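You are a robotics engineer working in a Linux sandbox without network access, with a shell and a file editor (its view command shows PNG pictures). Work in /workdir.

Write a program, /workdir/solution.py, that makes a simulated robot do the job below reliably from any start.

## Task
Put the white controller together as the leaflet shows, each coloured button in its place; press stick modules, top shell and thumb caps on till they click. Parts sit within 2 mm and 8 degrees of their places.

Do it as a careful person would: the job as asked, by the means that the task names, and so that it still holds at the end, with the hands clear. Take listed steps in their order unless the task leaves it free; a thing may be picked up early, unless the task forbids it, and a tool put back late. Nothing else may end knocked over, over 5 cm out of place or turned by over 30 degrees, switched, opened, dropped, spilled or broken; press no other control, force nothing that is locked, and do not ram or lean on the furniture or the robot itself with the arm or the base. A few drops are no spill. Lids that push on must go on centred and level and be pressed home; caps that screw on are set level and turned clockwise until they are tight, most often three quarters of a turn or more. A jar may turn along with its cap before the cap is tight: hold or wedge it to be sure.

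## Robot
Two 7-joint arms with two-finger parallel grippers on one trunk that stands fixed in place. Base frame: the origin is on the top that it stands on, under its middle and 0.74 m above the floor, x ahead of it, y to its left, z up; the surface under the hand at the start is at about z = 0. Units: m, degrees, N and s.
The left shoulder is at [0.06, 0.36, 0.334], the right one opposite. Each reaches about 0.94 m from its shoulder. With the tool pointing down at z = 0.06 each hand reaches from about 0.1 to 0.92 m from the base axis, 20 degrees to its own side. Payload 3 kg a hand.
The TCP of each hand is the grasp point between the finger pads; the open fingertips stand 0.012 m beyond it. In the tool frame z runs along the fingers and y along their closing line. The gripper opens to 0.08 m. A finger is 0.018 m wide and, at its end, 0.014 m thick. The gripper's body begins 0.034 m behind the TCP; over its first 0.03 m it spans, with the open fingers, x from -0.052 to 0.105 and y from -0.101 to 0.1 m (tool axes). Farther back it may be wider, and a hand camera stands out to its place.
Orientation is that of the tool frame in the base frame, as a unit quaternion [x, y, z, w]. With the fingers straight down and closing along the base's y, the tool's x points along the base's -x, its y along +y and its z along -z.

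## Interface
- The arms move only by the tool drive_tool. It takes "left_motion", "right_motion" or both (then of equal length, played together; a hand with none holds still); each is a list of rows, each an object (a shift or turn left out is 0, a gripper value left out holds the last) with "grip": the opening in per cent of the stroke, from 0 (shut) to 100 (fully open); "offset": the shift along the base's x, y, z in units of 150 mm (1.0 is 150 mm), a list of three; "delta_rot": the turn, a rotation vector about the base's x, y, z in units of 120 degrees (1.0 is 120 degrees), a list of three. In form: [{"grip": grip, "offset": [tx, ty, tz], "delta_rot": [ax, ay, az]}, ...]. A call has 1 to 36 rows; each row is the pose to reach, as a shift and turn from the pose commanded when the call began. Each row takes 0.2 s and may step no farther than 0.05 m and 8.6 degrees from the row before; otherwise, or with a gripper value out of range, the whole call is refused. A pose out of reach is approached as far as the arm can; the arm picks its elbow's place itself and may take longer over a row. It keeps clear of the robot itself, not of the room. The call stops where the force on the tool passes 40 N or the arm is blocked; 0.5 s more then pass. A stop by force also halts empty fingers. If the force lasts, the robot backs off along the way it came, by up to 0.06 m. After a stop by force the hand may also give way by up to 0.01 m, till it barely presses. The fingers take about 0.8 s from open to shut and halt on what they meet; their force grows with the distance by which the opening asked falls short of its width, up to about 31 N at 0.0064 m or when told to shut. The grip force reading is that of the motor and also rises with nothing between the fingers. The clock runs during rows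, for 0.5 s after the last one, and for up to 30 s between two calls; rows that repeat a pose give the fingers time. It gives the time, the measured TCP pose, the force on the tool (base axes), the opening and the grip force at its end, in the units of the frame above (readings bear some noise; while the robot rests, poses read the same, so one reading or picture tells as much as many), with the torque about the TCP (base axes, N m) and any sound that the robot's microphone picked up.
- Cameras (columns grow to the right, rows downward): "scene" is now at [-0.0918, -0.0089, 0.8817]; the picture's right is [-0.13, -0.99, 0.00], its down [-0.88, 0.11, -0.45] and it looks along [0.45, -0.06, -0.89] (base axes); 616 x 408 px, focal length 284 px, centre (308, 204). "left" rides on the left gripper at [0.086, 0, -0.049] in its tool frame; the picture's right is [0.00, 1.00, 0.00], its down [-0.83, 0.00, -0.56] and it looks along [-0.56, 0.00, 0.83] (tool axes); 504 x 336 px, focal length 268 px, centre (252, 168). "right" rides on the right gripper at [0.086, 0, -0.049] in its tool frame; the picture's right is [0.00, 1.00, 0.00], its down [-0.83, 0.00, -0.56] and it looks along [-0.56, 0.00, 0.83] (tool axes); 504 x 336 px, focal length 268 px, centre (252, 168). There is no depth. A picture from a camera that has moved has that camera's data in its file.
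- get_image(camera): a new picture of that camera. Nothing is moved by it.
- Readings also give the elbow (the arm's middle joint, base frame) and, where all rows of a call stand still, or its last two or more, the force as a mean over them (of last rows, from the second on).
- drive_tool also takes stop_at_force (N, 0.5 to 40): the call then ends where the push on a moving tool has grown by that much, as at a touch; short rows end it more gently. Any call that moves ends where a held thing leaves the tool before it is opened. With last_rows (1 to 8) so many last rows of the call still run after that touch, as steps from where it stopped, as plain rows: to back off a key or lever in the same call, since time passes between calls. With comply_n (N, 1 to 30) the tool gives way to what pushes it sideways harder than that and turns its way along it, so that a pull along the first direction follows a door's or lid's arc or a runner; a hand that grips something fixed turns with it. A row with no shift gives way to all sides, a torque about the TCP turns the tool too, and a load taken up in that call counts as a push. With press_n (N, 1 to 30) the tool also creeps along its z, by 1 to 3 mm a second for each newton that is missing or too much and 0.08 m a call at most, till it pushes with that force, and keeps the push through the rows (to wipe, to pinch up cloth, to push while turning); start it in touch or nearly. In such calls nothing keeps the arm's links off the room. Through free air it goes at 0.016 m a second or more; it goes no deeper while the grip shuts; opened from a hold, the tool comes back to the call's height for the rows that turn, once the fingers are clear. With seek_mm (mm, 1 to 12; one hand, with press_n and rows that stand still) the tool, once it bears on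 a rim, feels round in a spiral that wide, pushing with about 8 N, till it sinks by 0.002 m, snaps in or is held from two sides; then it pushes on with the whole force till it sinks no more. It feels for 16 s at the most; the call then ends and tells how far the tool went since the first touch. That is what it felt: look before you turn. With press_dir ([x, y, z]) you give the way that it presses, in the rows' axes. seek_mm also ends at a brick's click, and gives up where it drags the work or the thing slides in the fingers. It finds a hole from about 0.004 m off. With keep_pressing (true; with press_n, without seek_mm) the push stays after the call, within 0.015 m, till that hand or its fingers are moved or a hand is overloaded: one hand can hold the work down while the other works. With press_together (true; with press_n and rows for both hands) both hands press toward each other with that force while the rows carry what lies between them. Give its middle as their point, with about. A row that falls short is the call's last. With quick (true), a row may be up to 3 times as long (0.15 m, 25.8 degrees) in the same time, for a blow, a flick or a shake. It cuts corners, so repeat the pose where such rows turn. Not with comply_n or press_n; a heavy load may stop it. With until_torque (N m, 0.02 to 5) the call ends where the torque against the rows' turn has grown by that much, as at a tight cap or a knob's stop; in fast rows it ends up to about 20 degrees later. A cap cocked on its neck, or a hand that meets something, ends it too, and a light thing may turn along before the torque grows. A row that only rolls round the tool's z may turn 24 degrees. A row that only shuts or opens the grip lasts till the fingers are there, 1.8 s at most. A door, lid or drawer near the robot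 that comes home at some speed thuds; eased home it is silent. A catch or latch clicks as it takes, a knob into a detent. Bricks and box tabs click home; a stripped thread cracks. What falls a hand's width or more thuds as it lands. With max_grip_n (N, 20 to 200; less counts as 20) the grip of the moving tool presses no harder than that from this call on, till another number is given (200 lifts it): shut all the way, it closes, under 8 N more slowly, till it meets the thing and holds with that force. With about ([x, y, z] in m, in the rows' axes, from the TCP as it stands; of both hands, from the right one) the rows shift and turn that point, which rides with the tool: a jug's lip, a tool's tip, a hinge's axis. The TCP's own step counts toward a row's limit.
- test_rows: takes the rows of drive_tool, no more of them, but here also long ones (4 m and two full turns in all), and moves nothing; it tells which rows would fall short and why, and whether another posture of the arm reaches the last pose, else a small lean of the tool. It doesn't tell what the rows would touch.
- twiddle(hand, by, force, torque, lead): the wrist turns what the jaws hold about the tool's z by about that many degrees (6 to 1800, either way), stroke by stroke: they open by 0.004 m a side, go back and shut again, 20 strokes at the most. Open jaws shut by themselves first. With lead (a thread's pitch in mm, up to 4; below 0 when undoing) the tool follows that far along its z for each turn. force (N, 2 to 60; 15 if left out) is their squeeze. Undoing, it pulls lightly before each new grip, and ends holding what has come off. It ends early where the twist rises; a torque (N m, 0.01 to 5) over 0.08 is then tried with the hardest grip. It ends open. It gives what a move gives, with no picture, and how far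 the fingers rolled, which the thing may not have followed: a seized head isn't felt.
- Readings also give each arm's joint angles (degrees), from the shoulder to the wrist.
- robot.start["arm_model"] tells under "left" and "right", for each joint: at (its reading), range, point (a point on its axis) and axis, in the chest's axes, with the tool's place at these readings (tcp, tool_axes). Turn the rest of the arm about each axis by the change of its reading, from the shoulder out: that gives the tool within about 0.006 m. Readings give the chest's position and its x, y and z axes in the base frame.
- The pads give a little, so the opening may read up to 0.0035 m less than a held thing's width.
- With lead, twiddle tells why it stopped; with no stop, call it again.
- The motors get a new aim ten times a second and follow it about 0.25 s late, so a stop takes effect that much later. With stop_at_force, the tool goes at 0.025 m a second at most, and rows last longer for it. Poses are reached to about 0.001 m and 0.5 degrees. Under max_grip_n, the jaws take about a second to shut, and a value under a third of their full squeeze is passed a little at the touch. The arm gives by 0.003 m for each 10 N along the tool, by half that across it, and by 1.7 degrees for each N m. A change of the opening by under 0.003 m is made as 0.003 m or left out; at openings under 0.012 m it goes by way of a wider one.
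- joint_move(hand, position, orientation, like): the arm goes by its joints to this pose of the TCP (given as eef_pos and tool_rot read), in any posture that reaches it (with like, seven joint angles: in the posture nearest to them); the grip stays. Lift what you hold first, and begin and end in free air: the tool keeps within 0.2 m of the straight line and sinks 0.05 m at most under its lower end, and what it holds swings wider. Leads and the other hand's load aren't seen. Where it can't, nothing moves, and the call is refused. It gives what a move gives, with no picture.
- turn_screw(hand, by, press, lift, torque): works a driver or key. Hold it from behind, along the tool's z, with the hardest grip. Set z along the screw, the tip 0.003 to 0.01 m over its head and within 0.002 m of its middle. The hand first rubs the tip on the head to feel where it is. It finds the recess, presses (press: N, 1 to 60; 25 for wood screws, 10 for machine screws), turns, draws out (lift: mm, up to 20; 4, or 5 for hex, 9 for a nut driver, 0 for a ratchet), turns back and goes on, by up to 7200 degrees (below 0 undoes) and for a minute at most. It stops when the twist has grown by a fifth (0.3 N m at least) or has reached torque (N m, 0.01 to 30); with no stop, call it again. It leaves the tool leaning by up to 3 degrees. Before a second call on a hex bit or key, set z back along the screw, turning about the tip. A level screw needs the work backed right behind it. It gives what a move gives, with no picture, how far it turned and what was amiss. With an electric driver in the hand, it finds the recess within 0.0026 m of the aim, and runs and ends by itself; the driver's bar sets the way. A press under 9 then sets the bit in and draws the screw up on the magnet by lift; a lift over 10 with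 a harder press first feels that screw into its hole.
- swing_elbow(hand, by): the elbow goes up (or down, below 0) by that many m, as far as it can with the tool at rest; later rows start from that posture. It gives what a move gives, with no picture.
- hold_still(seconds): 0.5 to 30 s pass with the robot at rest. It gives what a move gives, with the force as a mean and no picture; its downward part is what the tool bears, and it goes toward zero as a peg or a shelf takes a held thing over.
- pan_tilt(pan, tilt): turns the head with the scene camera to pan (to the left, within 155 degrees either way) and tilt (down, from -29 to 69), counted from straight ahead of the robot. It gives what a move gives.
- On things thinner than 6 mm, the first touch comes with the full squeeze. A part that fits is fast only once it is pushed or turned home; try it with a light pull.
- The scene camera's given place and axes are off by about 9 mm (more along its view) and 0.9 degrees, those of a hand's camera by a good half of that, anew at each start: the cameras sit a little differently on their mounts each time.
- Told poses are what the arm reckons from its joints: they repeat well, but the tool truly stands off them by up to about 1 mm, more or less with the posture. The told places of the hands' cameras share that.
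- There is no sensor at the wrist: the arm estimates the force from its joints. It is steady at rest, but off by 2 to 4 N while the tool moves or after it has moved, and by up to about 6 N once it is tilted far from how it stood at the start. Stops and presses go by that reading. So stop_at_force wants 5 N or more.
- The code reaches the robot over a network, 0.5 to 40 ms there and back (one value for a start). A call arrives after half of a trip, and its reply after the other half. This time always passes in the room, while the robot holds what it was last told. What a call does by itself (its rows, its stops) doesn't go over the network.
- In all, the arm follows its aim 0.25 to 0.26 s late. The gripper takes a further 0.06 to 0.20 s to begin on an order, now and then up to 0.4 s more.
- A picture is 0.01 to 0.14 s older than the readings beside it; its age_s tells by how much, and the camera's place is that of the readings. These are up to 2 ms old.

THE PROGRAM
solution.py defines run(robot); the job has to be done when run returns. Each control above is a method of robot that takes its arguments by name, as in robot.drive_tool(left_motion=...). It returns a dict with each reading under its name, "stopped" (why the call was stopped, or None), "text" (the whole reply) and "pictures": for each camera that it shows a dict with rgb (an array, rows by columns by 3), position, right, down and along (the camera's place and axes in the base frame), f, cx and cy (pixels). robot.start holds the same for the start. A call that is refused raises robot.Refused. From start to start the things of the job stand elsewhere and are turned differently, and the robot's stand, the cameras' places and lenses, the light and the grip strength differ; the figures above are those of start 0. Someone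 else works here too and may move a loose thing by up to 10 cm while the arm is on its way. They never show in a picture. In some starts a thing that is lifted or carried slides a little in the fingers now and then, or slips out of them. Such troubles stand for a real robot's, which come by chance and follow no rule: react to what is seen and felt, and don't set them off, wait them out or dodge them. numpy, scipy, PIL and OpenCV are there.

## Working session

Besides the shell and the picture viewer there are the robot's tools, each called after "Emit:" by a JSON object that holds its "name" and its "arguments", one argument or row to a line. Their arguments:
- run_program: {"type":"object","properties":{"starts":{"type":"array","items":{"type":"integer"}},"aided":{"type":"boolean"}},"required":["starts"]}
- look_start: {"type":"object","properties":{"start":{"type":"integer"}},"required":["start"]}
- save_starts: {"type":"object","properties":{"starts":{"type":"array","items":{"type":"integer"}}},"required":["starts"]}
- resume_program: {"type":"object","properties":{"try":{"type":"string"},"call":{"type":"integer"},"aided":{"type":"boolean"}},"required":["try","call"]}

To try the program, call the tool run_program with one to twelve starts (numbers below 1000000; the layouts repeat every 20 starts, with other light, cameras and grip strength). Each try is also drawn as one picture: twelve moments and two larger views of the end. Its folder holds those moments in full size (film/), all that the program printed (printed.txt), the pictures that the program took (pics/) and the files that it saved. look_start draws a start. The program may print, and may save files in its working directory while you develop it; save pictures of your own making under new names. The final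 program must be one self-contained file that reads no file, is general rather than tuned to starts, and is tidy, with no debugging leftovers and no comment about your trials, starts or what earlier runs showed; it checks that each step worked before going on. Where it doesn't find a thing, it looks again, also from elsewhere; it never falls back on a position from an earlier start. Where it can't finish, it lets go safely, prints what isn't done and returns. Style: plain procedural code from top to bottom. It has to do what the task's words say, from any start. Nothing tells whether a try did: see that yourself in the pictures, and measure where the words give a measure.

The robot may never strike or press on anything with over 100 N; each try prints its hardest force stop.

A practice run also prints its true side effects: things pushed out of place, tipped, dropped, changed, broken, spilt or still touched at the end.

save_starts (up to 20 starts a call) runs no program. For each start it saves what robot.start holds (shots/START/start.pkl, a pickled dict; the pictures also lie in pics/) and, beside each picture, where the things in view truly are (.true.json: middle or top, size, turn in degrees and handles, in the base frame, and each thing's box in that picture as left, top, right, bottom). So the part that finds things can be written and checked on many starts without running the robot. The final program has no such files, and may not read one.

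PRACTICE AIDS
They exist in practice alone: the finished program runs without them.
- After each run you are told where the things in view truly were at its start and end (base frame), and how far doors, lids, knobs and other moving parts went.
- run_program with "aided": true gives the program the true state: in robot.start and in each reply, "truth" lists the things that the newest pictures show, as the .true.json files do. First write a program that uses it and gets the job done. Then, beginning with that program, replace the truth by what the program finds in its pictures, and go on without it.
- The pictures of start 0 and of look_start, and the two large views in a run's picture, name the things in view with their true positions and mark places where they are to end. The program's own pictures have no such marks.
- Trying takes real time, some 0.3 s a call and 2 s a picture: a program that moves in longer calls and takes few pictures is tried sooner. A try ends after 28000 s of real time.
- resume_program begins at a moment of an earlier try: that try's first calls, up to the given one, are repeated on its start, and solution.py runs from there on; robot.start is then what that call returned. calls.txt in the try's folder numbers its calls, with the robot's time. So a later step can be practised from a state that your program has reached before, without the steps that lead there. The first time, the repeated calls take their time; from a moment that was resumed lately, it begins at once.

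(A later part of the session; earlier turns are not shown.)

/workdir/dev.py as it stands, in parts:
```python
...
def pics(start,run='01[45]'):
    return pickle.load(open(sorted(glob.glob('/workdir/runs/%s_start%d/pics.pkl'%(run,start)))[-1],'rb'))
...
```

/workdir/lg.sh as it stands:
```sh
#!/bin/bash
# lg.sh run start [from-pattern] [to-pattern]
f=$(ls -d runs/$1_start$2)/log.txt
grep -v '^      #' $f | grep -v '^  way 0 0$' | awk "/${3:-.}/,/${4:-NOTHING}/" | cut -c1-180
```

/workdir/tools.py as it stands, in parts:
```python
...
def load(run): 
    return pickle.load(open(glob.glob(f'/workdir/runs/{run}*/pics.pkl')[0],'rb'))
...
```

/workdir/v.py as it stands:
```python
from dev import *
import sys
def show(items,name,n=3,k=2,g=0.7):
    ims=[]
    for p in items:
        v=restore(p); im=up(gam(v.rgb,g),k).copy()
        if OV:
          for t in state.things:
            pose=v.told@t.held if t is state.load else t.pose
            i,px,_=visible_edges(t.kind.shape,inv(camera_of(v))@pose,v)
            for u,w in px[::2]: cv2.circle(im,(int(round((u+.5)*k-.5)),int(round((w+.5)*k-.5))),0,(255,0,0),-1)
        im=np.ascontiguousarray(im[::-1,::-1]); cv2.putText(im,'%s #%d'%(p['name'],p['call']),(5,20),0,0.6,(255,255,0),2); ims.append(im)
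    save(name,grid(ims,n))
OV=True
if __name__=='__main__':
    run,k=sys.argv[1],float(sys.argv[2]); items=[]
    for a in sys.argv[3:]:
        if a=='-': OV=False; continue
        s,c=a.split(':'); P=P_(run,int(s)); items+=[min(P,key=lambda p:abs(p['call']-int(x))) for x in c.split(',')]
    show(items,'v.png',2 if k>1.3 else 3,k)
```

```bash
cd /workdir && python v.py 028 2 14:597,14:599 && python - <<'E'
import pickle
P=pickle.load(open('/workdir/runs/028_start14/pics.pkl','rb'))
for p in P:
    if p.get('call') in (591,597,599,603,608):
        print(p['call'],[(t['name'],[round(1000*x,1) for x in t['centre']],t['yaw'],t['tilt']) for t in p['truth'] if t['name'] in('controller board','lower shell','controller battery')])
E
```

```text
Traceback (most recent call last):
  File "/workdir/v.py", line 19, in <module>
    s,c=a.split(':'); P=P_(run,int(s)); items+=[min(P,key=lambda p:abs(p['call']-int(x))) for x in c.split(',')]
    ^^^
ValueError: too many values to unpack (expected 2)
```

View /workdir/tmp/v.png

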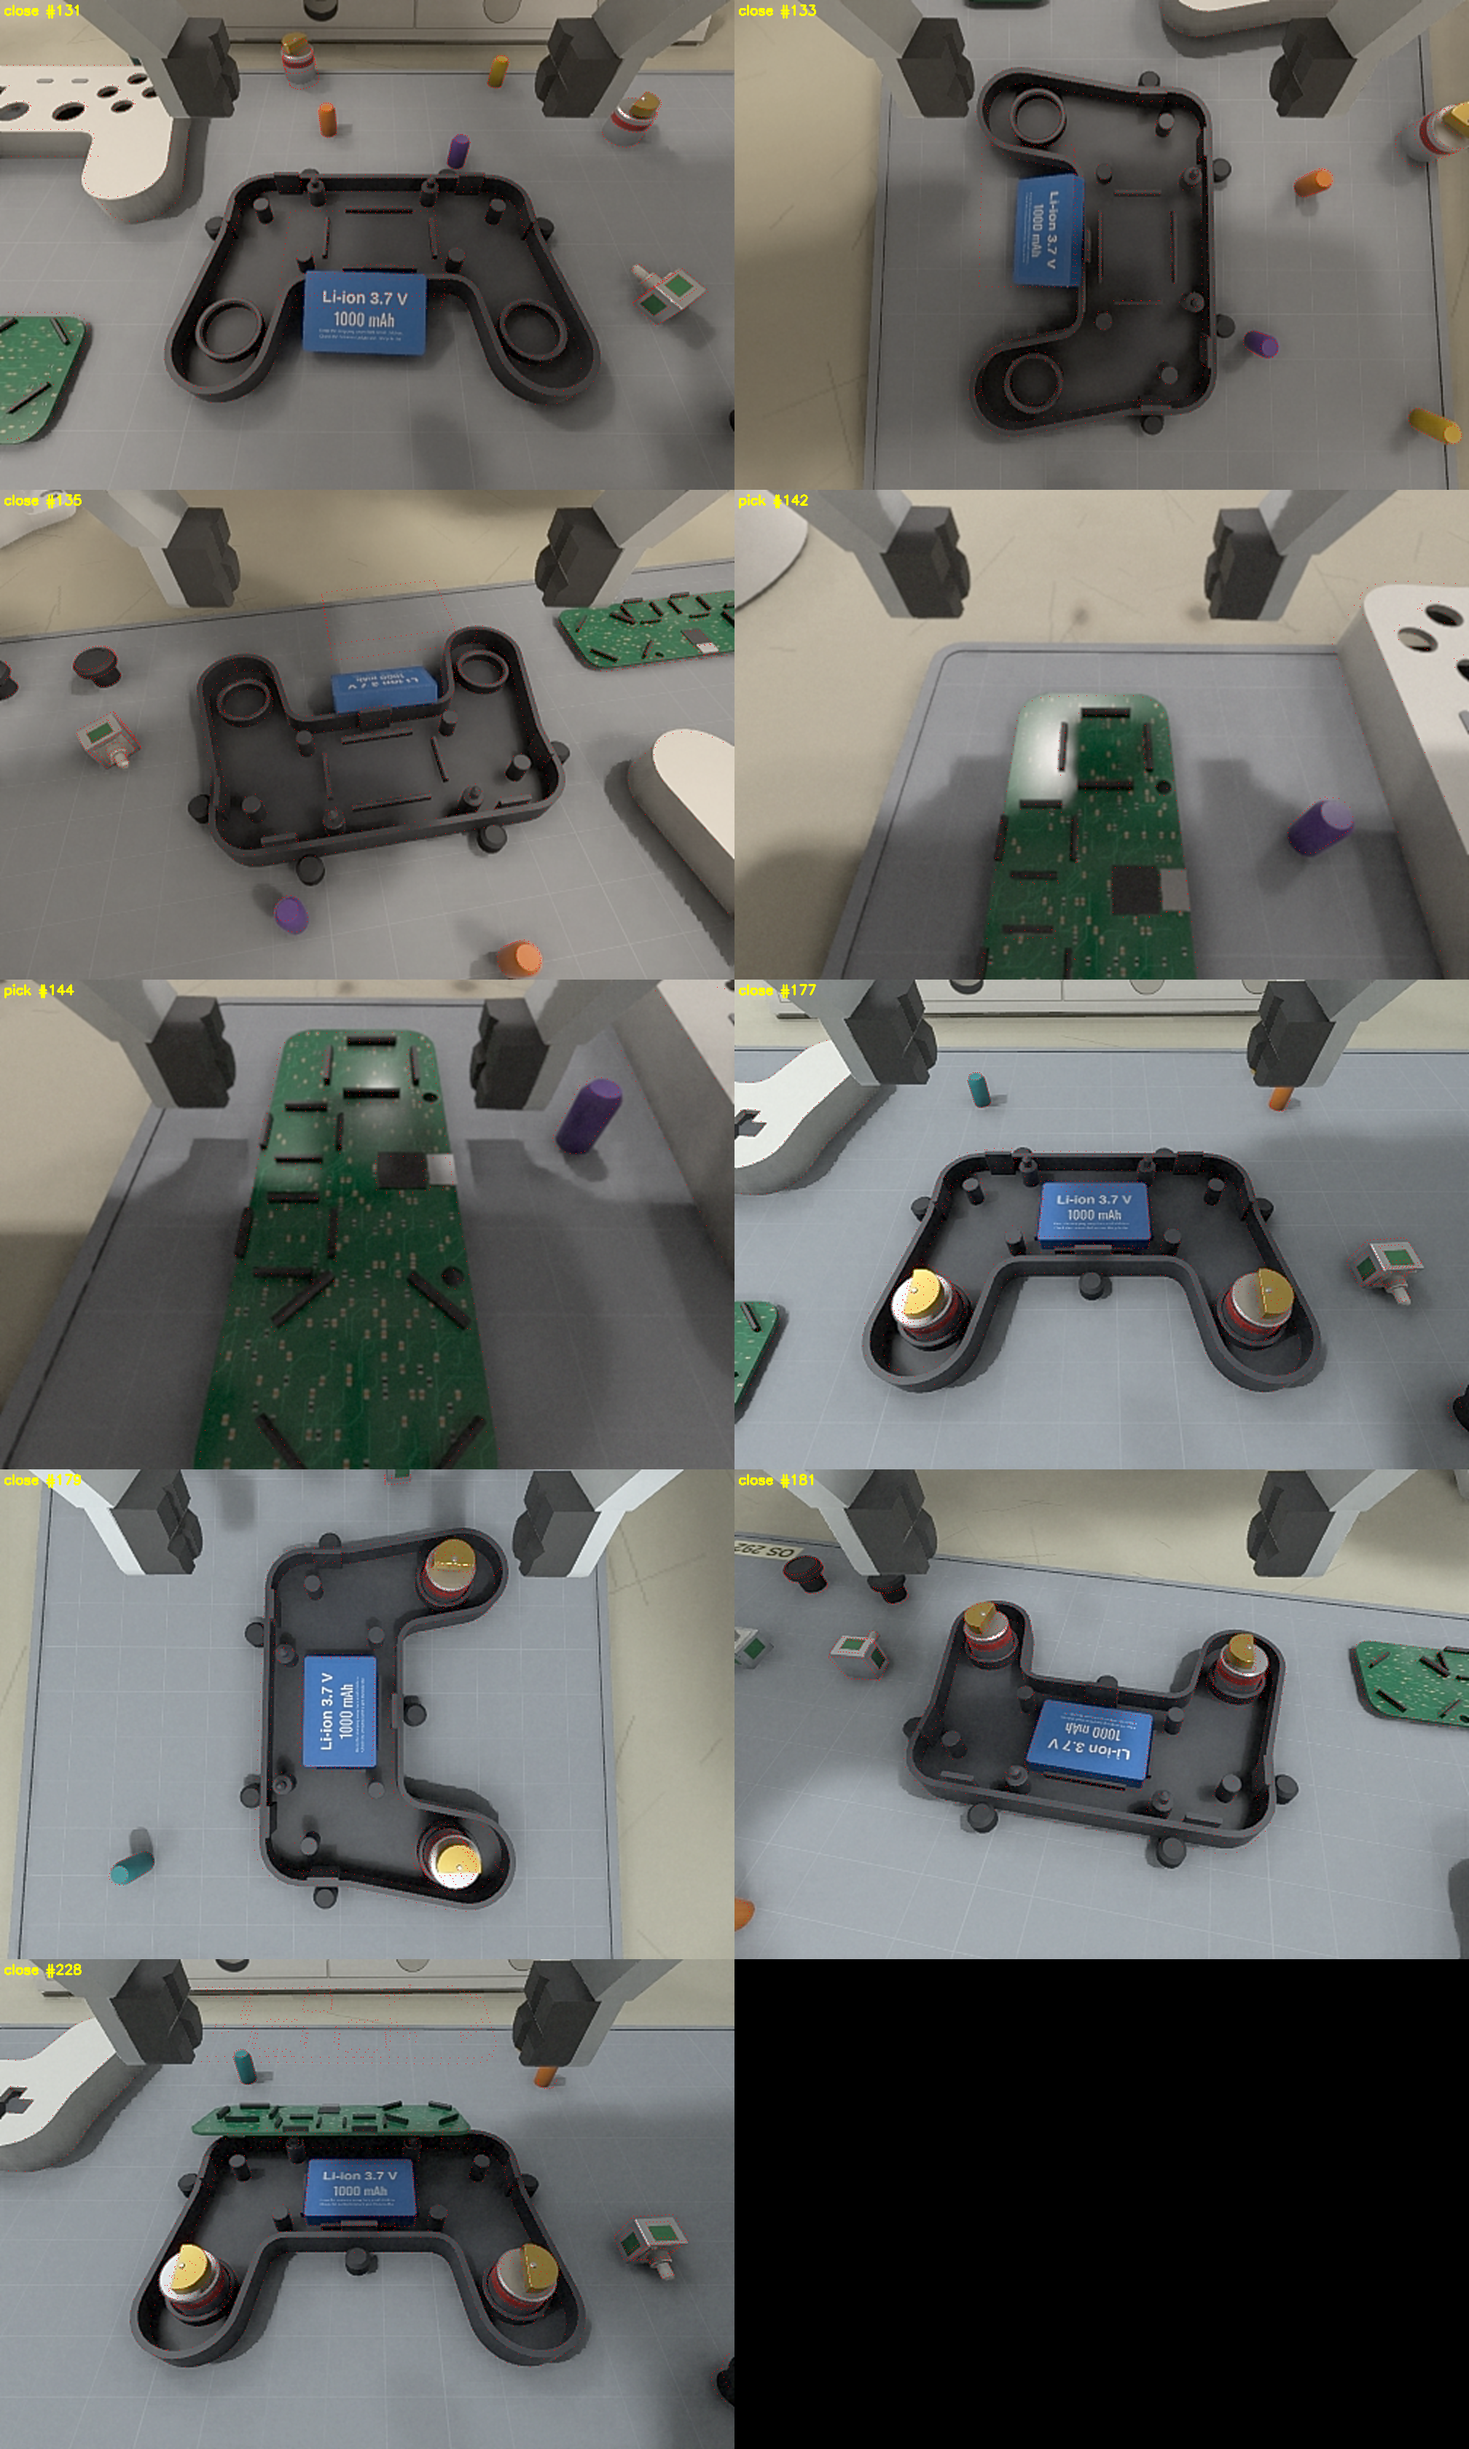

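```bash
cd /workdir && python v.py 028 1.4 14:597,599 && python - <<'E'
import pickle
P=pickle.load(open('/workdir/runs/028_start14/pics.pkl','rb'))
for p in P:
    if p.get('call') in (591,597,599,603,608):
        print(p['call'],[(t['name'],[round(1000*x,1) for x in t['centre']],t['yaw'],t['tilt']) for t in p['truth'] if t['name'] in('controller board','lower shell','controller battery')])
E
```

```text
591 [('controller battery', [335.0, 30.0, 14.0], -90.0, 0), ('controller board', [338.0, 30.0, 41.0], -90.0, 0), ('lower shell', [315.0, 30.0, 17.0], -90.0, 0)]
597 [('controller battery', [335.0, 30.0, 14.0], -90.0, 0), ('controller board', [339.0, 30.0, 26.0], -90.0, 7), ('lower shell', [316.0, 30.0, 17.0], -90.0, 0)]
599 [('controller battery', [335.0, 30.0, 14.0], -90.0, 0), ('controller board', [339.0, 30.0, 26.0], -90.0, 7), ('lower shell', [316.0, 30.0, 17.0], -90.0, 0)]
603 [('controller battery', [335.0, 30.0, 14.0], -90.0, 0), ('controller board', [339.0, 30.0, 26.0], -90.0, 7), ('lower shell', [316.0, 30.0, 17.0], -90.0, 0)]
608 [('controller battery', [336.0, 30.0, 14.0], -90.0, 0), ('controller board', [338.0, 30.0, 26.0], -90.0, 7), ('lower shell', [316.0, 30.0, 17.0], -90.0, 0)]
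```

View /workdir/tmp/v.png

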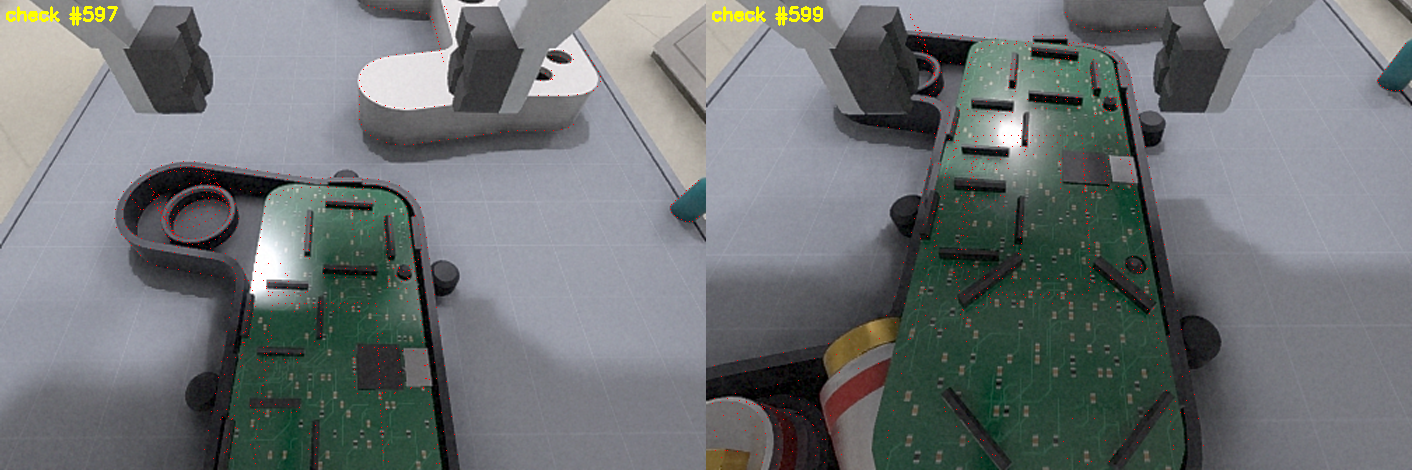

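```bash
cd /workdir && ./lg.sh 028 14 'STEP motor' 'STEP board' | grep -v 'way' | grep -v 'found [^m]\|found module' | head -70
```

```text
STEP motor t=133
  plan motor right direct [403.85  40.15  30.39   0.     0.     0.   181.93] 30
  seen motor [404.09  40.18  19.14] moved [0.24 0.03 0.  ] tilt 0.0 yaw 16 score 0.53
  plan motor right direct [404.11  40.16  30.39   0.     0.     0.   182.63] 30
  taken 0.59 [-0.13 -0.05  0.05] gap 18.8
  DROP motor 0 0
  LOST
  assembly 0.65 [ 0.09 -0.34  0.38] -0.22
  assembly 0.70 [ 0.2  -0.32  0.31] -0.08
  stray motor [289.8   88.27  22.27] tilt 1 score 0.61
  found motor [289.8   88.27  22.27] tilt 1 score 0.61
  plan motor left move [ 287.87   88.25   35.26   -0.    -11.      0.   -179.6 ] 30
  seen motor [289.55  87.99  22.26] moved [-0.25 -0.28 -0.01] tilt 1.4 yaw -89 score 0.57
  plan motor left move [ 287.48   87.97   35.27    0.    -11.      0.   -179.27] 30
  taken 0.48 [-1.39  0.02  0.01] gap 18.4
  put down [ 441.75 -110.26   32.01    0.     -9.64    0.      0.  ] tilt 0.0
  held 0.55 [ 0.01 -0.06  0.02] [-0.11 -0.03 -0.45]
  assembly 0.73 [-0.09 -0.07  0.15] -0.05
  assembly 0.65 [-0.13  0.46 -0.58] 0.20
  found motor [ 463.51 -148.59   19.14] tilt 0 score 0.58
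  found motor [ 438.67 -109.7    19.14] tilt 0 score 0.47
  plan motor right direct [ 438.67 -109.7    30.39    0.      0.      0.    169.35] 30
  seen motor [ 439.05 -109.31   19.14] moved [ 0.39  0.39 -0.  ] tilt 0.0 yaw 91 score 0.54
  plan motor right direct [ 438.98 -109.32   30.39    0.      0.      0.    166.33] 30
  taken 0.58 [-0.05  0.03  0.03] gap 18.8
  assembly 0.65 [ 0.17  0.15 -0.36] 0.07
  held 0.59 [ 0.14 -0.04  0.03] [0.12 0.03 0.11]
  assembly 0.65 [ 0.13  0.14 -0.36] 0.05
  CHECK motor 0.60 [-0.09 -0.35  0.14] [-0.57  0.19  0.67] False 0.60 0.57
STEP motor t=382
  plan motor right direct [ 463.51 -148.59   30.39    0.      0.      0.    -11.16] 30
  seen motor [ 463.7  -149.07   19.14] moved [ 0.19 -0.47 -0.  ] tilt 0.0 yaw -114 score 0.55
  plan motor right direct [ 463.71 -149.09   30.39    0.      0.      0.     -9.35] 30
  taken 0.60 [-0.06 -0.18  0.03] gap 18.8
  DROP motor 40 28
  LOST
  assembly 0.66 [-0.32 -0.21  0.33] -0.21
  assembly 0.71 [ 0.15 -0.27  0.33] -0.06
  stray motor [289.97  88.31  22.37] tilt 0 score 0.62
  found motor [289.97  88.31  22.37] tilt 0 score 0.62
  plan motor left move [ 287.99   88.35   35.55   -0.    -11.      0.   -180.91] 30
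  seen motor [289.9   88.13  22.28] moved [-0.08 -0.18 -0.09] tilt 0.8 yaw -91 score 0.57
  plan motor left move [ 287.86   88.19   35.39   -0.    -11.      0.   -181.35] 30
  taken 0.51 [-0.62  0.12 -0.01] gap 18.4
  put down [ 440.37 -110.26   32.04    0.    -10.25    0.     -0.  ] tilt 0.0
  held 0.60 [ 0.06 -0.16  0.01] [ 0.06  0.03 -0.34]
  assembly 0.72 [ 0.08 -0.13  0.2 ] -0.03
  assembly 0.65 [-0.18  0.27 -0.39] 0.17
  found motor [ 438.41 -109.9    19.14] tilt 0 score 0.51
  plan motor right direct [ 438.41 -109.9    30.39    0.      0.      0.    169.29] 30
  seen motor [ 438.55 -109.69   19.14] moved [ 0.14  0.21 -0.  ] tilt 0.0 yaw 90 score 0.54
  plan motor right direct [ 438.53 -109.64   30.39    0.      0.      0.    180.28] 30
  taken 0.53 [-0.39 -0.09  0.  ] gap 18.4
  assembly 0.67 [-0.34  0.15 -0.28] 0.06
  held 0.61 [ 0.3  -0.07  0.01] [-0.1   0.   -0.64]
  assembly 0.65 [-0.17 -0.13 -0.3 ] 0.38
  CHECK motor 0.58 [ 0.29 -0.44  0.44] [-1.04 -0.23  3.88] False 0.58 0.44
STEP board t=613
```

```bash
cd /workdir && ./lg.sh 028 15 'STEP motor' | grep -v 'way\|assembly' | grep -v 'found [^m]\|found module' | cut -c1-130 | head -75; echo =====; ./lg.sh 028 3 'STEP batt' | grep -v 'way\|assembly' | grep -v 'found [^b]\|found bo' | cut -c1-130 | head -24
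```

```text
STEP motor t=142
  plan motor right direct [394.04  24.87  30.13   0.     0.     0.   193.86] 30
  seen motor [389.45  14.59  16.81] moved [ -4.6  -10.28  -2.08] tilt 87.8 yaw 36 score 0.08
  found motor [440.78 -96.03  18.88] tilt 0 score 0.54
  found motor [447.26  -1.51  18.88] tilt 0 score 0.51
  plan motor left direct [ 447.26   -1.51   30.13    0.      0.      0.   -174.34] 30
  seen motor [446.51  -1.54  18.88] moved [-0.75 -0.03  0.  ] tilt 0.0 yaw 94 score 0.56
  plan motor left direct [ 446.42   -1.56   30.13    0.      0.      0.   -176.  ] 30
  taken 0.67 [ 0.19 -0.13  0.02] gap 18.5
  DROP motor 0 0
  LOST
  stray motor [289.37  89.38  22.09] tilt 1 score 0.49
  found motor [440.45 -95.69  18.88] tilt 0 score 0.53
  found motor [289.37  89.38  22.09] tilt 1 score 0.49
  plan motor right move [297.38  89.53  33.68   0.     0.     0.   180.76] 30
  seen motor [290.02  88.76  22.72] moved [ 0.65 -0.62  0.63] tilt 0.5 yaw -94 score 0.53
  plan motor right move [298.02  88.2   34.39   0.     0.     0.   176.08] 30
  taken 0.53 [0.09 0.01 0.03] gap 18.4
  put down [428.93  69.46  30.12   0.    -0.29   0.     0.  ] tilt 8.537736462515939e-07
  held 0.68 [0.   0.07 0.01] [-0.01 -0.01 -0.39]
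  found motor [437.22  69.03  18.88] tilt 0 score 0.56
  found motor [440.49 -95.83  18.88] tilt 0 score 0.47
  plan motor left direct [ 437.22   69.03   30.13    0.      0.      0.   -173.72] 30
  seen motor [437.82  69.87  18.88] moved [0.6  0.84 0.  ] tilt 0.0 yaw 94 score 0.51
  plan motor left direct [ 437.75   69.83   30.13    0.      0.      0.   -176.76] 30
  taken 0.67 [-0.38 -0.12  0.01] gap 18.7
  held 0.63 [ 1.45 -0.09  0.03] [-0.03  0.07  0.11]
  SLID 0.73 [ 0.18 -0.17  1.56] [0.26 1.32 0.16]
  put down [436.59  70.59  31.38   0.    -1.36   0.    -0.  ] tilt 0.16436111424923583
  held 0.70 [-0.12 -0.02  0.01] [-0.02 -0.03 -0.26]
  found motor [439.93 -96.06  18.88] tilt 0 score 0.54
  found motor [436.9   69.89  18.88] tilt 0 score 0.53
  plan motor right direct [436.9   69.89  30.13   0.     0.     0.   166.5 ] 30
  seen motor [437.25  70.32  18.88] moved [0.35 0.43 0.  ] tilt 0.0 yaw -94 score 0.56
  plan motor right direct [437.34  70.3   30.13   0.     0.     0.   162.15] 30
  taken 0.68 [-0.14 -0.01 -0.02] gap 18.5
  held 0.64 [-0.05 -0.03  0.02] [ 0.02  0.03 -0.16]
  CHECK motor 0.59 [0.07 0.47 0.89] [-0.36 -0.77 -2.04] False 0.59 0.58
STEP motor t=515
  plan motor right direct [439.93 -96.06  30.13   0.     0.     0.   162.74] 30
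  seen motor [440.81 -95.82  18.88] moved [0.87 0.24 0.  ] tilt 0.0 yaw 37 score 0.60
  plan motor right direct [440.89 -95.81  30.13   0.     0.     0.   169.93] 30
  taken 0.70 [-1.11 -0.    0.01] gap 18.7
  held 0.58 [-0.52  0.23 -0.02] [0.01 0.02 0.17]
  CHECK motor 0.59 [ 0.21 -0.7   1.01] [-1.05 -0.55 -8.16] False 0.59 0.59
  plan motor right move [286.47 -30.81  36.05  -0.    13.     0.    51.45] 30
  seen motor [290.79 -24.94  19.77] moved [ 1.77  2.72 -3.03] tilt 18.2 yaw -86 score 0.51
  NO PLAN
  DRAG [290.79 -24.94  44.71   0.     0.     0.    60.  ] [-8.65 26.63]
  stray motor [290.33  90.24  21.92] tilt 1 score 0.58
  found motor [290.33  90.24  21.92] tilt 1 score 0.58
  plan motor left move [ 288.3    90.19   35.07    0.    -11.      0.   -178.56] 30
  seen motor [290.63  89.91  22.27] moved [ 0.3  -0.33  0.35] tilt 1.6 yaw -90 score 0.55
  plan motor left move [ 288.71   89.92   35.25    0.    -11.      0.   -179.88] 30
  taken 0.59 [-0.18 -0.28  0.  ] gap 18.0
  put down [ 436.63   68.85   32.46   -0.    -12.56    0.   -120.  ] tilt 0.0
  held 0.74 [-0.22 -0.05  0.02] [-0.02 -0.08 -0.15]
  found motor [436.35  69.17  18.88] tilt 0 score 0.53
  plan motor right direct [436.35  69.17  30.13   0.     0.     0.   168.39] 30
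  seen motor [436.91  69.31  18.88] moved [0.55 0.15 0.  ] tilt 0.0 yaw -27 score 0.56
  plan motor right direct [437.06  69.27  30.13   0.     0.     0.   168.18] 30
  taken 0.72 [-0.91 -0.01  0.02] gap 18.5
  LOST
  stray motor [334.83  34.72  30.3 ] tilt 2 score 0.60
  found motor [334.83  34.72  30.3 ] tilt 2 score 0.60
  plan motor left move [ 332.83   34.68   34.77   -0.    -11.      0.   -181.28] 30
  seen motor [334.8   34.63  29.89] moved [-0.03 -0.08 -0.41] tilt 0.2 yaw -63 score 0.55
  plan motor left move [ 332.8    34.75   34.6     0.    -11.      0.   -183.5 ] 30
  taken 0.63 [ 0.63 -0.07  0.04] gap 18.9
  put down [ 415.68   31.52   23.08   -0.    -10.84    0.   -210.  ] tilt 0.0
  held 0.60 [ 0.07 -0.01  0.01] [ 0.02 -0.01 -0.09]
  found motor [417.06  30.32  18.88] tilt 0 score 0.53
  plan motor right direct [417.06  30.32  30.13   0.     0.     0.   170.67] 30
  seen motor [417.28  30.45  18.88] moved [0.22 0.13 0.  ] tilt 0.0 yaw -87 score 0.59
  plan motor right direct [417.25  30.48  30.13   0.     0.     0.   167.67] 30
=====
STEP battery t=85
  plan battery right direct [ 390.6  -149.23   22.84    0.      0.      0.    114.18] 56
  seen battery [ 391.03 -149.96   10.84] moved [ 0.43 -0.72  0.  ] tilt 0.0 yaw 24 score 0.78
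  plan battery right direct [ 391.04 -149.95   22.84    0.      0.      0.    114.2 ] 56
  taken 0.92 [ 0.03 -0.42  0.03] gap 44.9
  DROP battery 0 0
  LOST
  stray battery [334.52  29.79  14.76] tilt 2 score 0.73
  found button pad [ 280.16 -247.81    8.  ] tilt 17 score 0.64
  found battery [334.52  29.79  14.76] tilt 2 score 0.73
  plan battery left move [ 336.52   29.8    23.25    0.      0.      0.   -179.81] 56
  seen battery [335.38  30.    14.89] moved [0.86 0.21 0.13] tilt 1.5 yaw 90 score 0.69
  plan battery left move [ 337.38   30.01   23.65    0.      0.      0.   -179.61] 56
  GRASP FAILED [ 0.12 -0.01  0.25] 49.6
  stray battery [335.47  29.02  13.99] tilt 1 score 0.77
  found button pad [ 280.3  -246.62    7.1 ] tilt 16 score 0.59
  found battery [335.47  29.02  13.99] tilt 1 score 0.77
  plan battery right move [337.47  29.    22.59   0.     0.     0.   179.32] 56
  seen battery [336.21  28.98  14.14] moved [ 0.75 -0.04  0.14] tilt 0.6 yaw 89 score 0.76
  plan battery right move [338.21  28.95  23.16   0.     0.     0.   179.04] 56
  GRASP FAILED [-0.01 -0.05  0.24] 49.6
  stray battery [334.03  29.45  14.41] tilt 2 score 0.70
  found button pad [ 281.45 -247.64    9.49] tilt 20 score 0.65
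  found battery [334.03  29.45  14.41] tilt 2 score 0.70
```

```bash
cd /workdir && grep -n 'CHECK motor 0.59 \[ 0.21' runs/028_start15/log.txt; awk '/STEP motor t=515/{f=1} f' runs/028_start15/log.txt | head -52 | grep -v way | sed 's/  */ /g' | cut -c1-150; python - <<'E'
import pickle
P=pickle.load(open('/workdir/runs/028_start15/pics.pkl','rb'))
for p in P:
    if 425<p['call']<475:
        print(p['call'],p['tag'],[([round(1000*x,1) for x in t['centre']],t['yaw'],t['tilt']) for t in p['truth'] if t['name'] in('rumble motor',)])
E
```

```text
457:  CHECK motor 0.59 [ 0.21 -0.7   1.01] [-1.05 -0.55 -8.16] False 0.59 0.59
STEP motor t=515
 plan motor right direct [439.93 -96.06 30.13 0. 0. 0. 162.74] 30
 #305 r drive [401.7 -84.5 78.6] err [-0. -0.3 -0. ] F [0.6, 1.1, -1.6] gap 30.4 [ 42 13 -3 149 2 19 -125] 
 #307 r drive [440.2 -96. 50.4] err [ 0.3 0.1 -0.2] F [1.7, -0.5, -0.2] gap 30.4 [ 40 20 -4 143 4 17 -131] 
 seen motor [440.81 -95.82 18.88] moved [0.87 0.24 0. ] tilt 0.0 yaw 37 score 0.60
 plan motor right direct [440.89 -95.81 30.13 0. 0. 0. 169.93] 30
 #309 r drive [441.1 -95.9 50.3] err [ 0.2 -0.1 -0.3] F [0.6, -0.3, -0.8] gap 30.4 [ 38 20 -2 143 3 17 -137] 
 #310 r drive {'stop_at_force': 8} [441.5 -96. 34.6] err [ 0.6 -0.2 -0.5] F [0.8, -0.6, -0.4] gap 30.4 [ 37 23 -2 142 3 15 -137] 
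 #311 r drive {'stop_at_force': 8} [440.5 -95.8 34.7] err [ 0.2 -0.2 -1. ] F [1.0, -1.2, -0.4] gap 30.4 [ 37 23 -2 142 3 15 -137] 
 #312 r drive {'stop_at_force': 8} [440.4 -95.5 29.9] err [ 0.1 0.1 -0.8] F [1.3, -1.3, 0.4] gap 30.4 [ 37 24 -2 142 3 14 -137] 
 #313 r drive [440.4 -95.5 29.8] err [ 0.1 0.1 -0.9] F [1.3, -1.3, 0.5] gap 18.7 [ 37 24 -2 142 3 14 -137] 
 taken 0.70 [-1.11 -0. 0.01] gap 18.7
 #315 r drive [440.5 -95.9 40.3] err [ 0.2 -0.3 -0.4] F [0.4, -0.2, -1.9] gap 18.7 [ 37 22 -2 143 2 15 -137] 
 #316 r drive [318.4 0.2 112.5] err [ 0.3 -0.3 -0.4] F [0.8, -0.7, -0.7] gap 18.7 [ 70 8 -15 148 5 24 6] 
 #317 r drive [318.8 0.7 78.3] err [ 0.7 0.2 -0.5] F [0.7, 0.0, -1.0] gap 18.7 [ 71 14 -15 148 11 19 1] 
 #319 r drive [289.9 -27.8 49.9] err [ 0.3 -0.2 -0.9] F [2.3, -0.7, -0.6] gap 18.7 [ 70 15 -11 154 15 12 0] 
 assembly 0.63 [ 0.39 0.34 -0.22] -0.11
 held 0.58 [-0.52 0.23 -0.02] [0.01 0.02 0.17]
 #321 r drive {'stop_at_force': 8} [290.1 -27.2 40. ] err [ 0.3 0.1 -0.3] F [0.7, -0.8, -0.2] gap 18.7 [ 68 17 -9 153 16 10 -1] 
 #321 r above [290.1 -27.2 40. ] err [ 0.3 0.1 -0.3] F [0.7, -0.8, -0.2] gap 18.7 [ 68 17 -9 153 16 10 -1] 
 #322 r drive {'stop_at_force': 8} [289.9 -27.1 32.7] err [0.1 0.2 2.6] F [0.4, -1.3, 1.1] gap 18.7 [ 67 19 -8 153 17 9 -2] {'stopped': 'stopped in r'
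 #322 r touch [289.9 -27.1 32.7] err [ 0.1 0.2 -0.1] F [0.4, -1.3, 1.1] gap 18.7 [ 67 19 -8 153 17 9 -2] {'stopped': 'stopped in r'}
 #323 r drive [289.9 -27.1 32.7] err [0. 0. 0.] F [0.5, -1.0, -0.4] gap 24.7 [ 67 19 -8 153 17 9 -2] 
 #324 r drive [289.8 -27.4 44.6] err [-0.1 -0.3 -0.1] F [0.7, 0.6, -1.2] gap 24.7 [ 69 16 -10 153 16 11 -1] 
 #325 r drive [318.3 0.2 81.6] err [ 0. -0.6 0.1] F [0.7, -1.1, 0.1] gap 59.7 [ 70 13 -14 148 10 20 2] 
 #327 r drive [290.1 -27.6 53.6] err [ 0.3 -0.3 0.1] F [0.9, -0.1, -0.3] gap 59.7 [ 69 15 -11 154 13 12 1] 
 assembly 0.62 [0.12 0.26 0.39] 0.01
 CHECK motor 0.59 [ 0.21 -0.7 1.01] [-1.05 -0.55 -8.16] False 0.59 0.59
 plan motor right move [286.47 -30.81 36.05 -0. 13. 0. 51.45] 30
 #329 r drive [312. -0.1 84.2] err [ 0.6 -0.6 -0.2] F [0.5, 0.8, -0.3] gap 29.8 [ 68 15 -13 140 7 38 -2] 
 #331 r drive [286.9 -31. 56.4] err [ 0.4 -0.2 -0. ] F [0.8, 0.3, 0.8] gap 29.8 [ 68 16 -11 147 8 31 -2] 
 seen motor [290.79 -24.94 19.77] moved [ 1.77 2.72 -3.03] tilt 18.2 yaw -86 score 0.51
 NO PLAN
 DRAG [290.79 -24.94 44.71 0. 0. 0. 60. ] [-8.65 26.63]
 #333 r drive [291.2 -25.7 57.2] err [ 0.4 -0.8 0.5] F [1.5, 0.0, 0.0] gap 0.0 [ 66 14 -8 154 9 12 -12] 
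 #334 r drive {'stop_at_force': 6} [291.1 -24.8 46.1] err [0.3 0.1 9.4] F [0.3, -1.0, 1.9] gap 0.0 [ 67 16 -9 153 13 11 -14] {'stopped': 'stopped in r
 #335 r drive {'press_n': 6} [283.1 1.7 45.6] err [ 0.7 -0.1 -0.5] F [0.5, 0.0, 0.2] gap 0.0 [ 69 18 -8 150 12 12 -11] 
 #336 r drive [282.4 1.2 70.3] err [-0.7 -0.5 -0.3] F [1.3, -0.3, -2.0] gap 0.0 [ 71 13 -11 151 9 16 -8] 
 #337 r drive [282.3 1.2 90.4] err [-0.8 -0.5 0.4] F [1.0, -0.7, -2.0] gap 79.7 [ 72 9 -13 152 6 19 -6] 
 #338 r swing [ 349.6 -229.6 190.6] err [-0.4 0.2 -0.2] F [2.4, 0.8, -0.3] gap 79.7 [ 36 -15 -1 158 -28 59 -35] 
 #339 r drive [ 349.7 -229.8 190.7] err [-0.3 -0. -0.1] F [2.3, 0.9, -0.9] gap 79.7 [ 36 -15 -1 158 -28 60 -35] 
 #341 r drive [ 349.7 -229.7 190.6] err [-0.3 0.1 -0.2] F [2.2, 1.1, -0.7] gap 79.7 [ 36 -15 -1 158 -28 60 -35] 
 #342 r swing [299.9 -99.2 190.9] err [-0.1 0.6 0.1] F [1.3, -1.3, -0.4] gap 79.7 [ 52 -6 4 146 -18 65 -23] 
 #343 r drive [300.1 -99.9 190.9] err [ 0.1 -0.1 0.1] F [1.4, -1.2, -0.5] gap 79.7 [ 52 -6 3 146 -18 65 -24] Traceback (most recent call last):
  File "<stdin>", line 5, in <module>
KeyError: 'tag'
```

```bash
cd /workdir && python v.py 028 1.3 15:306,308,326,328 && python - <<'E'
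import pickle
P=pickle.load(open('/workdir/runs/028_start15/pics.pkl','rb'))
print(P[0].keys())
for p in P:
    if 300<p['call']<335:
        print(p['call'],[([round(1000*x,1) for x in t['centre']],t['yaw'],t['tilt']) for t in p['truth'] if t['name'] in('rumble motor',)])
E
cat src/c_fit.py; cat t24.py
```

```text
dict_keys(['position', 'right', 'down', 'along', 'f', 'cx', 'cy', 'age_s', 'rgb', 'name', 'cam', 'truth', 'call', 'mount', 'white', 'base', 'leaflet', 'things', 'read'])
302 [([290.0, 89.0, 22.0], -88.0, 0), ([441.0, -96.0, 19.0], 33.0, 0)]
304 [([290.0, 89.0, 22.0], -88.0, 0), ([441.0, -96.0, 19.0], 33.0, 0)]
306 [([290.0, 89.0, 22.0], -88.0, 0), ([441.0, -96.0, 19.0], 33.0, 0)]
308 [([290.0, 89.0, 22.0], -88.0, 0), ([441.0, -96.0, 19.0], 33.0, 0)]
314 [([290.0, 89.0, 22.0], -88.0, 0), ([441.0, -96.0, 19.0], 33.0, 0)]
318 [([290.0, 89.0, 22.0], -88.0, 0), ([319.0, 1.0, 68.0], -104.0, 1)]
320 [([290.0, 89.0, 22.0], -88.0, 0), ([290.0, -28.0, 39.0], -104.0, 1)]
326 [([291.0, 90.0, 22.0], -88.0, 0), ([290.0, -27.0, 22.0], -104.0, 0)]
328 [([291.0, 90.0, 22.0], -88.0, 0), ([290.0, -27.0, 22.0], -104.0, 0)]
330 [([291.0, 90.0, 22.0], -88.0, 0), ([290.0, -27.0, 22.0], -104.0, 0)]
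332 [([291.0, 90.0, 22.0], -88.0, 0), ([290.0, -27.0, 22.0], -104.0, 0)]
# ---------------------------------------------------------------- fitting shapes to pictures

def project(view, points):
    """Pixels of points given in the camera's frame."""
    return points[..., :2] / np.maximum(points[..., 2:], 1.0) * view.focal + view.centre


def camera_of(view):
    return view.told @ state.mount[view.camera]


def lookup(image, pixels, border=cv2.BORDER_REPLICATE):
    pixels = np.asarray(pixels, np.float32)
    if pixels.ndim == 2:
        return lookup(image, pixels[:, None], border)[:, 0]
    return cv2.remap(image, pixels, None, cv2.INTER_LINEAR, borderMode=border)


def hidden(shape, points, eye, reach=24.0):
    """Which of the points the shape hides from the eye; all in the shape's frame."""
    steps = np.r_[np.arange(0.8, 5, 0.6), np.arange(5, 24, 1.0), np.arange(24, reach, 1.8)]
    rays = points[:, None] + unit(eye - points)[:, None] * steps[:, None]
    cells = np.clip(np.round((rays - shape.corner) / VOXEL).astype(int), 0, np.array(shape.grid.shape[::-1]) - 1)
    return shape.grid[cells[..., 2], cells[..., 1], cells[..., 0]].any(1)


def visible_edges(shape, to_camera, view, others=(), count=2000):
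    """Indices, pixels and picture normals of the edge samples in sight; the other things may hide some."""
    eye = inv(to_camera)[:3, 3]
    rays = eye - shape.points
    first, second = (shape.first * rays).sum(1) > 0, (shape.second * rays).sum(1) > 0
    index = np.flatnonzero((first != second) | (shape.sharp & first))
    index = index[::len(index) // (2 * count) + 1]
    index = index[~hidden(shape, shape.points[index], eye)]
    for other in others:
        to_other = inv(view.told @ other.held if other is state.load else other.pose) @ camera_of(view)
        index = index[~hidden(other.kind.shape, apply(to_other @ to_camera, shape.points[index]), to_other[:3, 3], 130.0)]
    if not len(index):
        return index, np.zeros((0, 2)), np.zeros((0, 2))
    points = apply(to_camera, shape.points[index])
    pixels = project(view, points)
    along = project(view, points + 0.5 * shape.tangents[index] @ to_camera[:3, :3].T) - pixels
    keep = (lookup(view.free, pixels, cv2.BORDER_CONSTANT) > 0.99) & (points[:, 2] > 20)
    keep &= norm(along, axis=1) > 0.15 * view.focal / points[:, 2]
    return index[keep], pixels[keep], unit(along[keep])[:, ::-1] * [1, -1]


def find_edges(view, pixels, normals, reach):
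    """For each pixel, how far along its normal the likeliest edge lies, and how clear it is (0 to 1)."""
    steps = np.arange(-reach - 1, reach + 1.01, 0.5)
    spots = pixels[:, None] + normals[:, None] * steps[:, None]
    along = normals[:, None, ::-1] * [1, -1]
    profile = sum(lookup(view.tones, spots + shift * along) for shift in (-1, 0, 1)) / 3
    slope = norm(profile[:, 2:] - profile[:, :-2], axis=2)
    before, here, after = slope[:, :-2], slope[:, 1:-1], slope[:, 2:]
    steps = steps[2:-2]
    clear = here ** 2 / (here ** 2 + view.noise ** 2) * ((here >= before) & (here > after))
    best = np.argmax(clear * np.sqrt(here) * np.exp(-(steps / reach) ** 2 * 1.5), 1)
    pick = np.arange(len(pixels)), best
    fraction = (before[pick] - after[pick]) / np.minimum(before[pick] - 2 * here[pick] + after[pick], -1e-6) / 4
    return steps[best] + np.clip(fraction, -0.25, 0.25), clear[pick]


def robust_step(slopes, offsets, clears, scales, values, spread):
    """The change of the parameters that best takes up the offsets, paying less and less heed to those far off."""
    step = np.zeros(len(spread))
    for scale in scales:
        weights = clears / (1 + ((offsets - slopes @ step) / scale) ** 2) ** 2
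        normal = slopes.T @ (slopes * weights[:, None]) + np.diag(spread ** -2)
        step = np.linalg.solve(normal, slopes.T @ (weights * offsets) - values / spread ** 2)
    return step


def fit_edges(shape, views, placed, spread, reaches=(5, 3, 2, 2, 1.5), others=(), start=None):
    """The parameters that lay the shape's edges on those in the views, and the share of edges matched; for that, each
    view may shift a little. placed(parameters, view) is the shape's pose in that camera; spread is how far each
    parameter is likely to go."""
    spread = np.asarray(spread, float)
    values = np.zeros(len(spread)) if start is None else np.array(start, float)
    loose, sights = np.flatnonzero(spread > 0), []
    for reach in reaches:
        sights = []
        for view in views:
            index, pixels, normals = visible_edges(shape, placed(values, view), view, others)
            if len(index) >= 5:
                moved = [project(view, apply(placed(values + 0.01 * np.eye(len(spread))[k], view), shape.points[index]))
                         for k in loose]
                slopes = np.stack([((other - pixels) * normals).sum(1) / 0.01 for other in moved], 1)
                sights.append((slopes, *find_edges(view, pixels, normals, reach), normals))
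        if not sights:
            return values, 0.0
        slopes, offsets, clears, _ = map(np.concatenate, zip(*sights))
        step = robust_step(slopes, offsets, clears, reach * np.array([1, 0.6, 0.4, 0.3]), values[loose], spread[loose])
        values[loose] += step
    shares = []
    for slopes, offsets, clears, normals in sights:
        left = offsets - slopes @ step
        left -= normals @ robust_step(normals, left, clears, (1.5, 0.9, 0.6), np.zeros(2), np.full(2, 0.7))
        shares.append(clears ** 3 * np.exp(-(left / 0.9) ** 2))
    return values, float(np.concatenate(shares).mean())


def fit_pose(shape, views, pose, spread, reaches=(5, 3, 2, 2, 1.5), others=()):
    """The pose refined within the spread (three shifts, three turns, base axes), and the share of edges matched.
    The other things may hide parts of it."""
    def placed(values, view):
        return inv(camera_of(view)) @ nudged(pose, values, shape.middle)

    values, match = fit_edges(shape, views, placed, spread, reaches, others)
    return nudged(pose, values, shape.middle), match


def edge_field(view, blur):
    """The picture's edges as doubled-angle unit vectors, blurred by so many pixels."""
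    if blur not in view.fields:
        gy, gx = np.gradient(view.tones, axis=(0, 1))
        power = (gx ** 2 + gy ** 2).sum(2)
        around = cv2.GaussianBlur(power, (0, 0), 2.0)
        weight = view.free / (0.5 * power + 0.5 * around + view.noise ** 2)
        field = np.dstack([(gx ** 2 - gy ** 2).sum(2) * weight, (2 * gx * gy).sum(2) * weight])
        view.fields[blur] = cv2.GaussianBlur(field, (0, 0), blur)
    return view.fields[blur]


def scan(shape, views, poses, radius, step=1.0, count=120, others=()):
    """Slide each pose over the table within the radius; gives (score, pose) of each one's best place, best first."""
    line = np.arange(-int(radius / step), int(radius / step) + 1) * step
    shifts = np.array([(x, y) for x in line for y in line if np.hypot(x, y) <= radius], np.float32)
    found = []
    for pose in poses:
        scores = np.zeros(len(shifts))
        for view in views:
            to_camera = inv(camera_of(view))
            index, pixels, normals = visible_edges(shape, to_camera @ pose, view, others, count)
            if len(index) < 5:
                continue
            points = apply(to_camera @ pose, shape.points[index]).astype(np.float32)
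            moved = project(view, points + (shifts @ to_camera[:3, :2].T.astype(np.float32))[:, None])
            blur = max(0.5, round(step * view.focal / points[:, 2].mean()) * 0.5)
            doubled = np.c_[normals[:, 0] ** 2 - normals[:, 1] ** 2, 2 * normals[:, 0] * normals[:, 1]]
            seen = lookup(edge_field(view, blur), moved, cv2.BORDER_CONSTANT)
            scores += seen.reshape(len(shifts), -1) @ doubled.ravel().astype(np.float32) / len(index) / len(views)
        found.append((scores.max(), flat(*shifts[scores.argmax()]) @ pose))
    return sorted(found, key=lambda item: -item[0])


def fit_mount(hand, shape, views, pose):
    """Find how the hand's camera sits from views of one part; gives the part's pose and the share of edges matched."""
    def placed(values, view):
        return inv(view.told @ CAMERA @ frame(values[6:9], values[9:])) @ nudged(pose, values, shape.middle)

    def misses(values):
        offsets = [project(view, apply(placed(values, view), marks)) - seen for view, seen in zip(views, targets)]
        return np.r_[np.ravel(offsets), values / spread]

    marks, values = shape.points[::60], np.zeros(12)
    spread = np.array([8, 8, 6, 0.2, 0.2, 3, 4, 4, 6, 0.7, 0.7, 0.7])
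    state.mount[hand] = CAMERA
    for radius, heights in ((18, (-9, -6, -3, 0, 3, 6, 9)), (4, (-2, 0, 2))):
        guess, targets = nudged(pose, values, shape.middle), []
        for view in views:
            tries = [nudged(guess, [0, 0, z, 0, 0, yaw], shape.middle) for z in heights for yaw in (-1.5, 0, 1.5)]
            single = fit_pose(shape, [view], scan(shape, [view], tries, radius)[0][1], [2, 2, 2, 0.2, 0.2, 1], (3, 2, 1.5))[0]
            targets.append(project(view, apply(inv(camera_of(view)) @ single, marks)))
        start = least_squares(misses, values, loss='cauchy').x
        values, match = fit_edges(shape, views, placed, spread, (3, 2, 2, 1.5), start=start)
        state.mount[hand] = CAMERA @ frame(values[6:9], values[9:])
    return nudged(pose, values, shape.middle), match
from dev import *
import sys, dev
dev.log=lambda *a:None
R={}
for s in (20,22,23,24,25,26,27,29,30,31,38,39):
    P=P_('025',s)
    for a,b,c in zip(P,P[1:],P[2:]):
        if a['name']==b['name']=='pick' and c['name']=='grasp':
            V=[restore(a),restore(b)]; n,pose=[(n,p) for n,p,_,h in c['things'] if h is not None][0]; pose=pose.copy(); k=KINDS[n]
            if tilt_of(pose)>1 or k.period==15: continue
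            new=fit_pose(k.shape,V,pose,[1,1,1.2,0,0,8],SLOWLY)[0]; old=pose; tag='pick'
        elif a['name']==b['name']=='check':
            V=[restore(a),restore(b)]; th=min([t for t in state.things if not t.seated],key=lambda t:norm(middle_of(t)-V[1].told[:3,3])); k=th.kind; n=k.name
            f=lambda *a:max([fit_seated(th,V,frame((0,0,z))@th.pose,*a) for z in (0,)],key=lambda f:f[1])[0]
            old=f([1.5,1.5,1.5,4,4,3]); new=f([1.5,1.5,1.5,4,4,8],SLOWLY); tag='check'
        else: continue
        T=min([t for t in b['truth'] if t['name'] in NAMES and NAMES[t['name']]==n or t['name']==n],key=lambda t:norm(1000*np.array(t['centre'][:2])-old[:2,3]))
        e=lambda p:[wrap(yaw_of(p)-T['yaw'],k.period) if k.period>15 else 0, norm(apply(p,k.shape.middle)[:2]-1000*np.array(T['centre'][:2])),abs(tilt_of(p)-T['tilt'])]
        R.setdefault((tag,n.split()[-1]),[]).append(e(old)+e(new))
for k,v in sorted(R.items()): v=np.array(v); print(k,len(v),'rms',np.sqrt((v**2).mean(0)),'max',abs(v).max(0))
```

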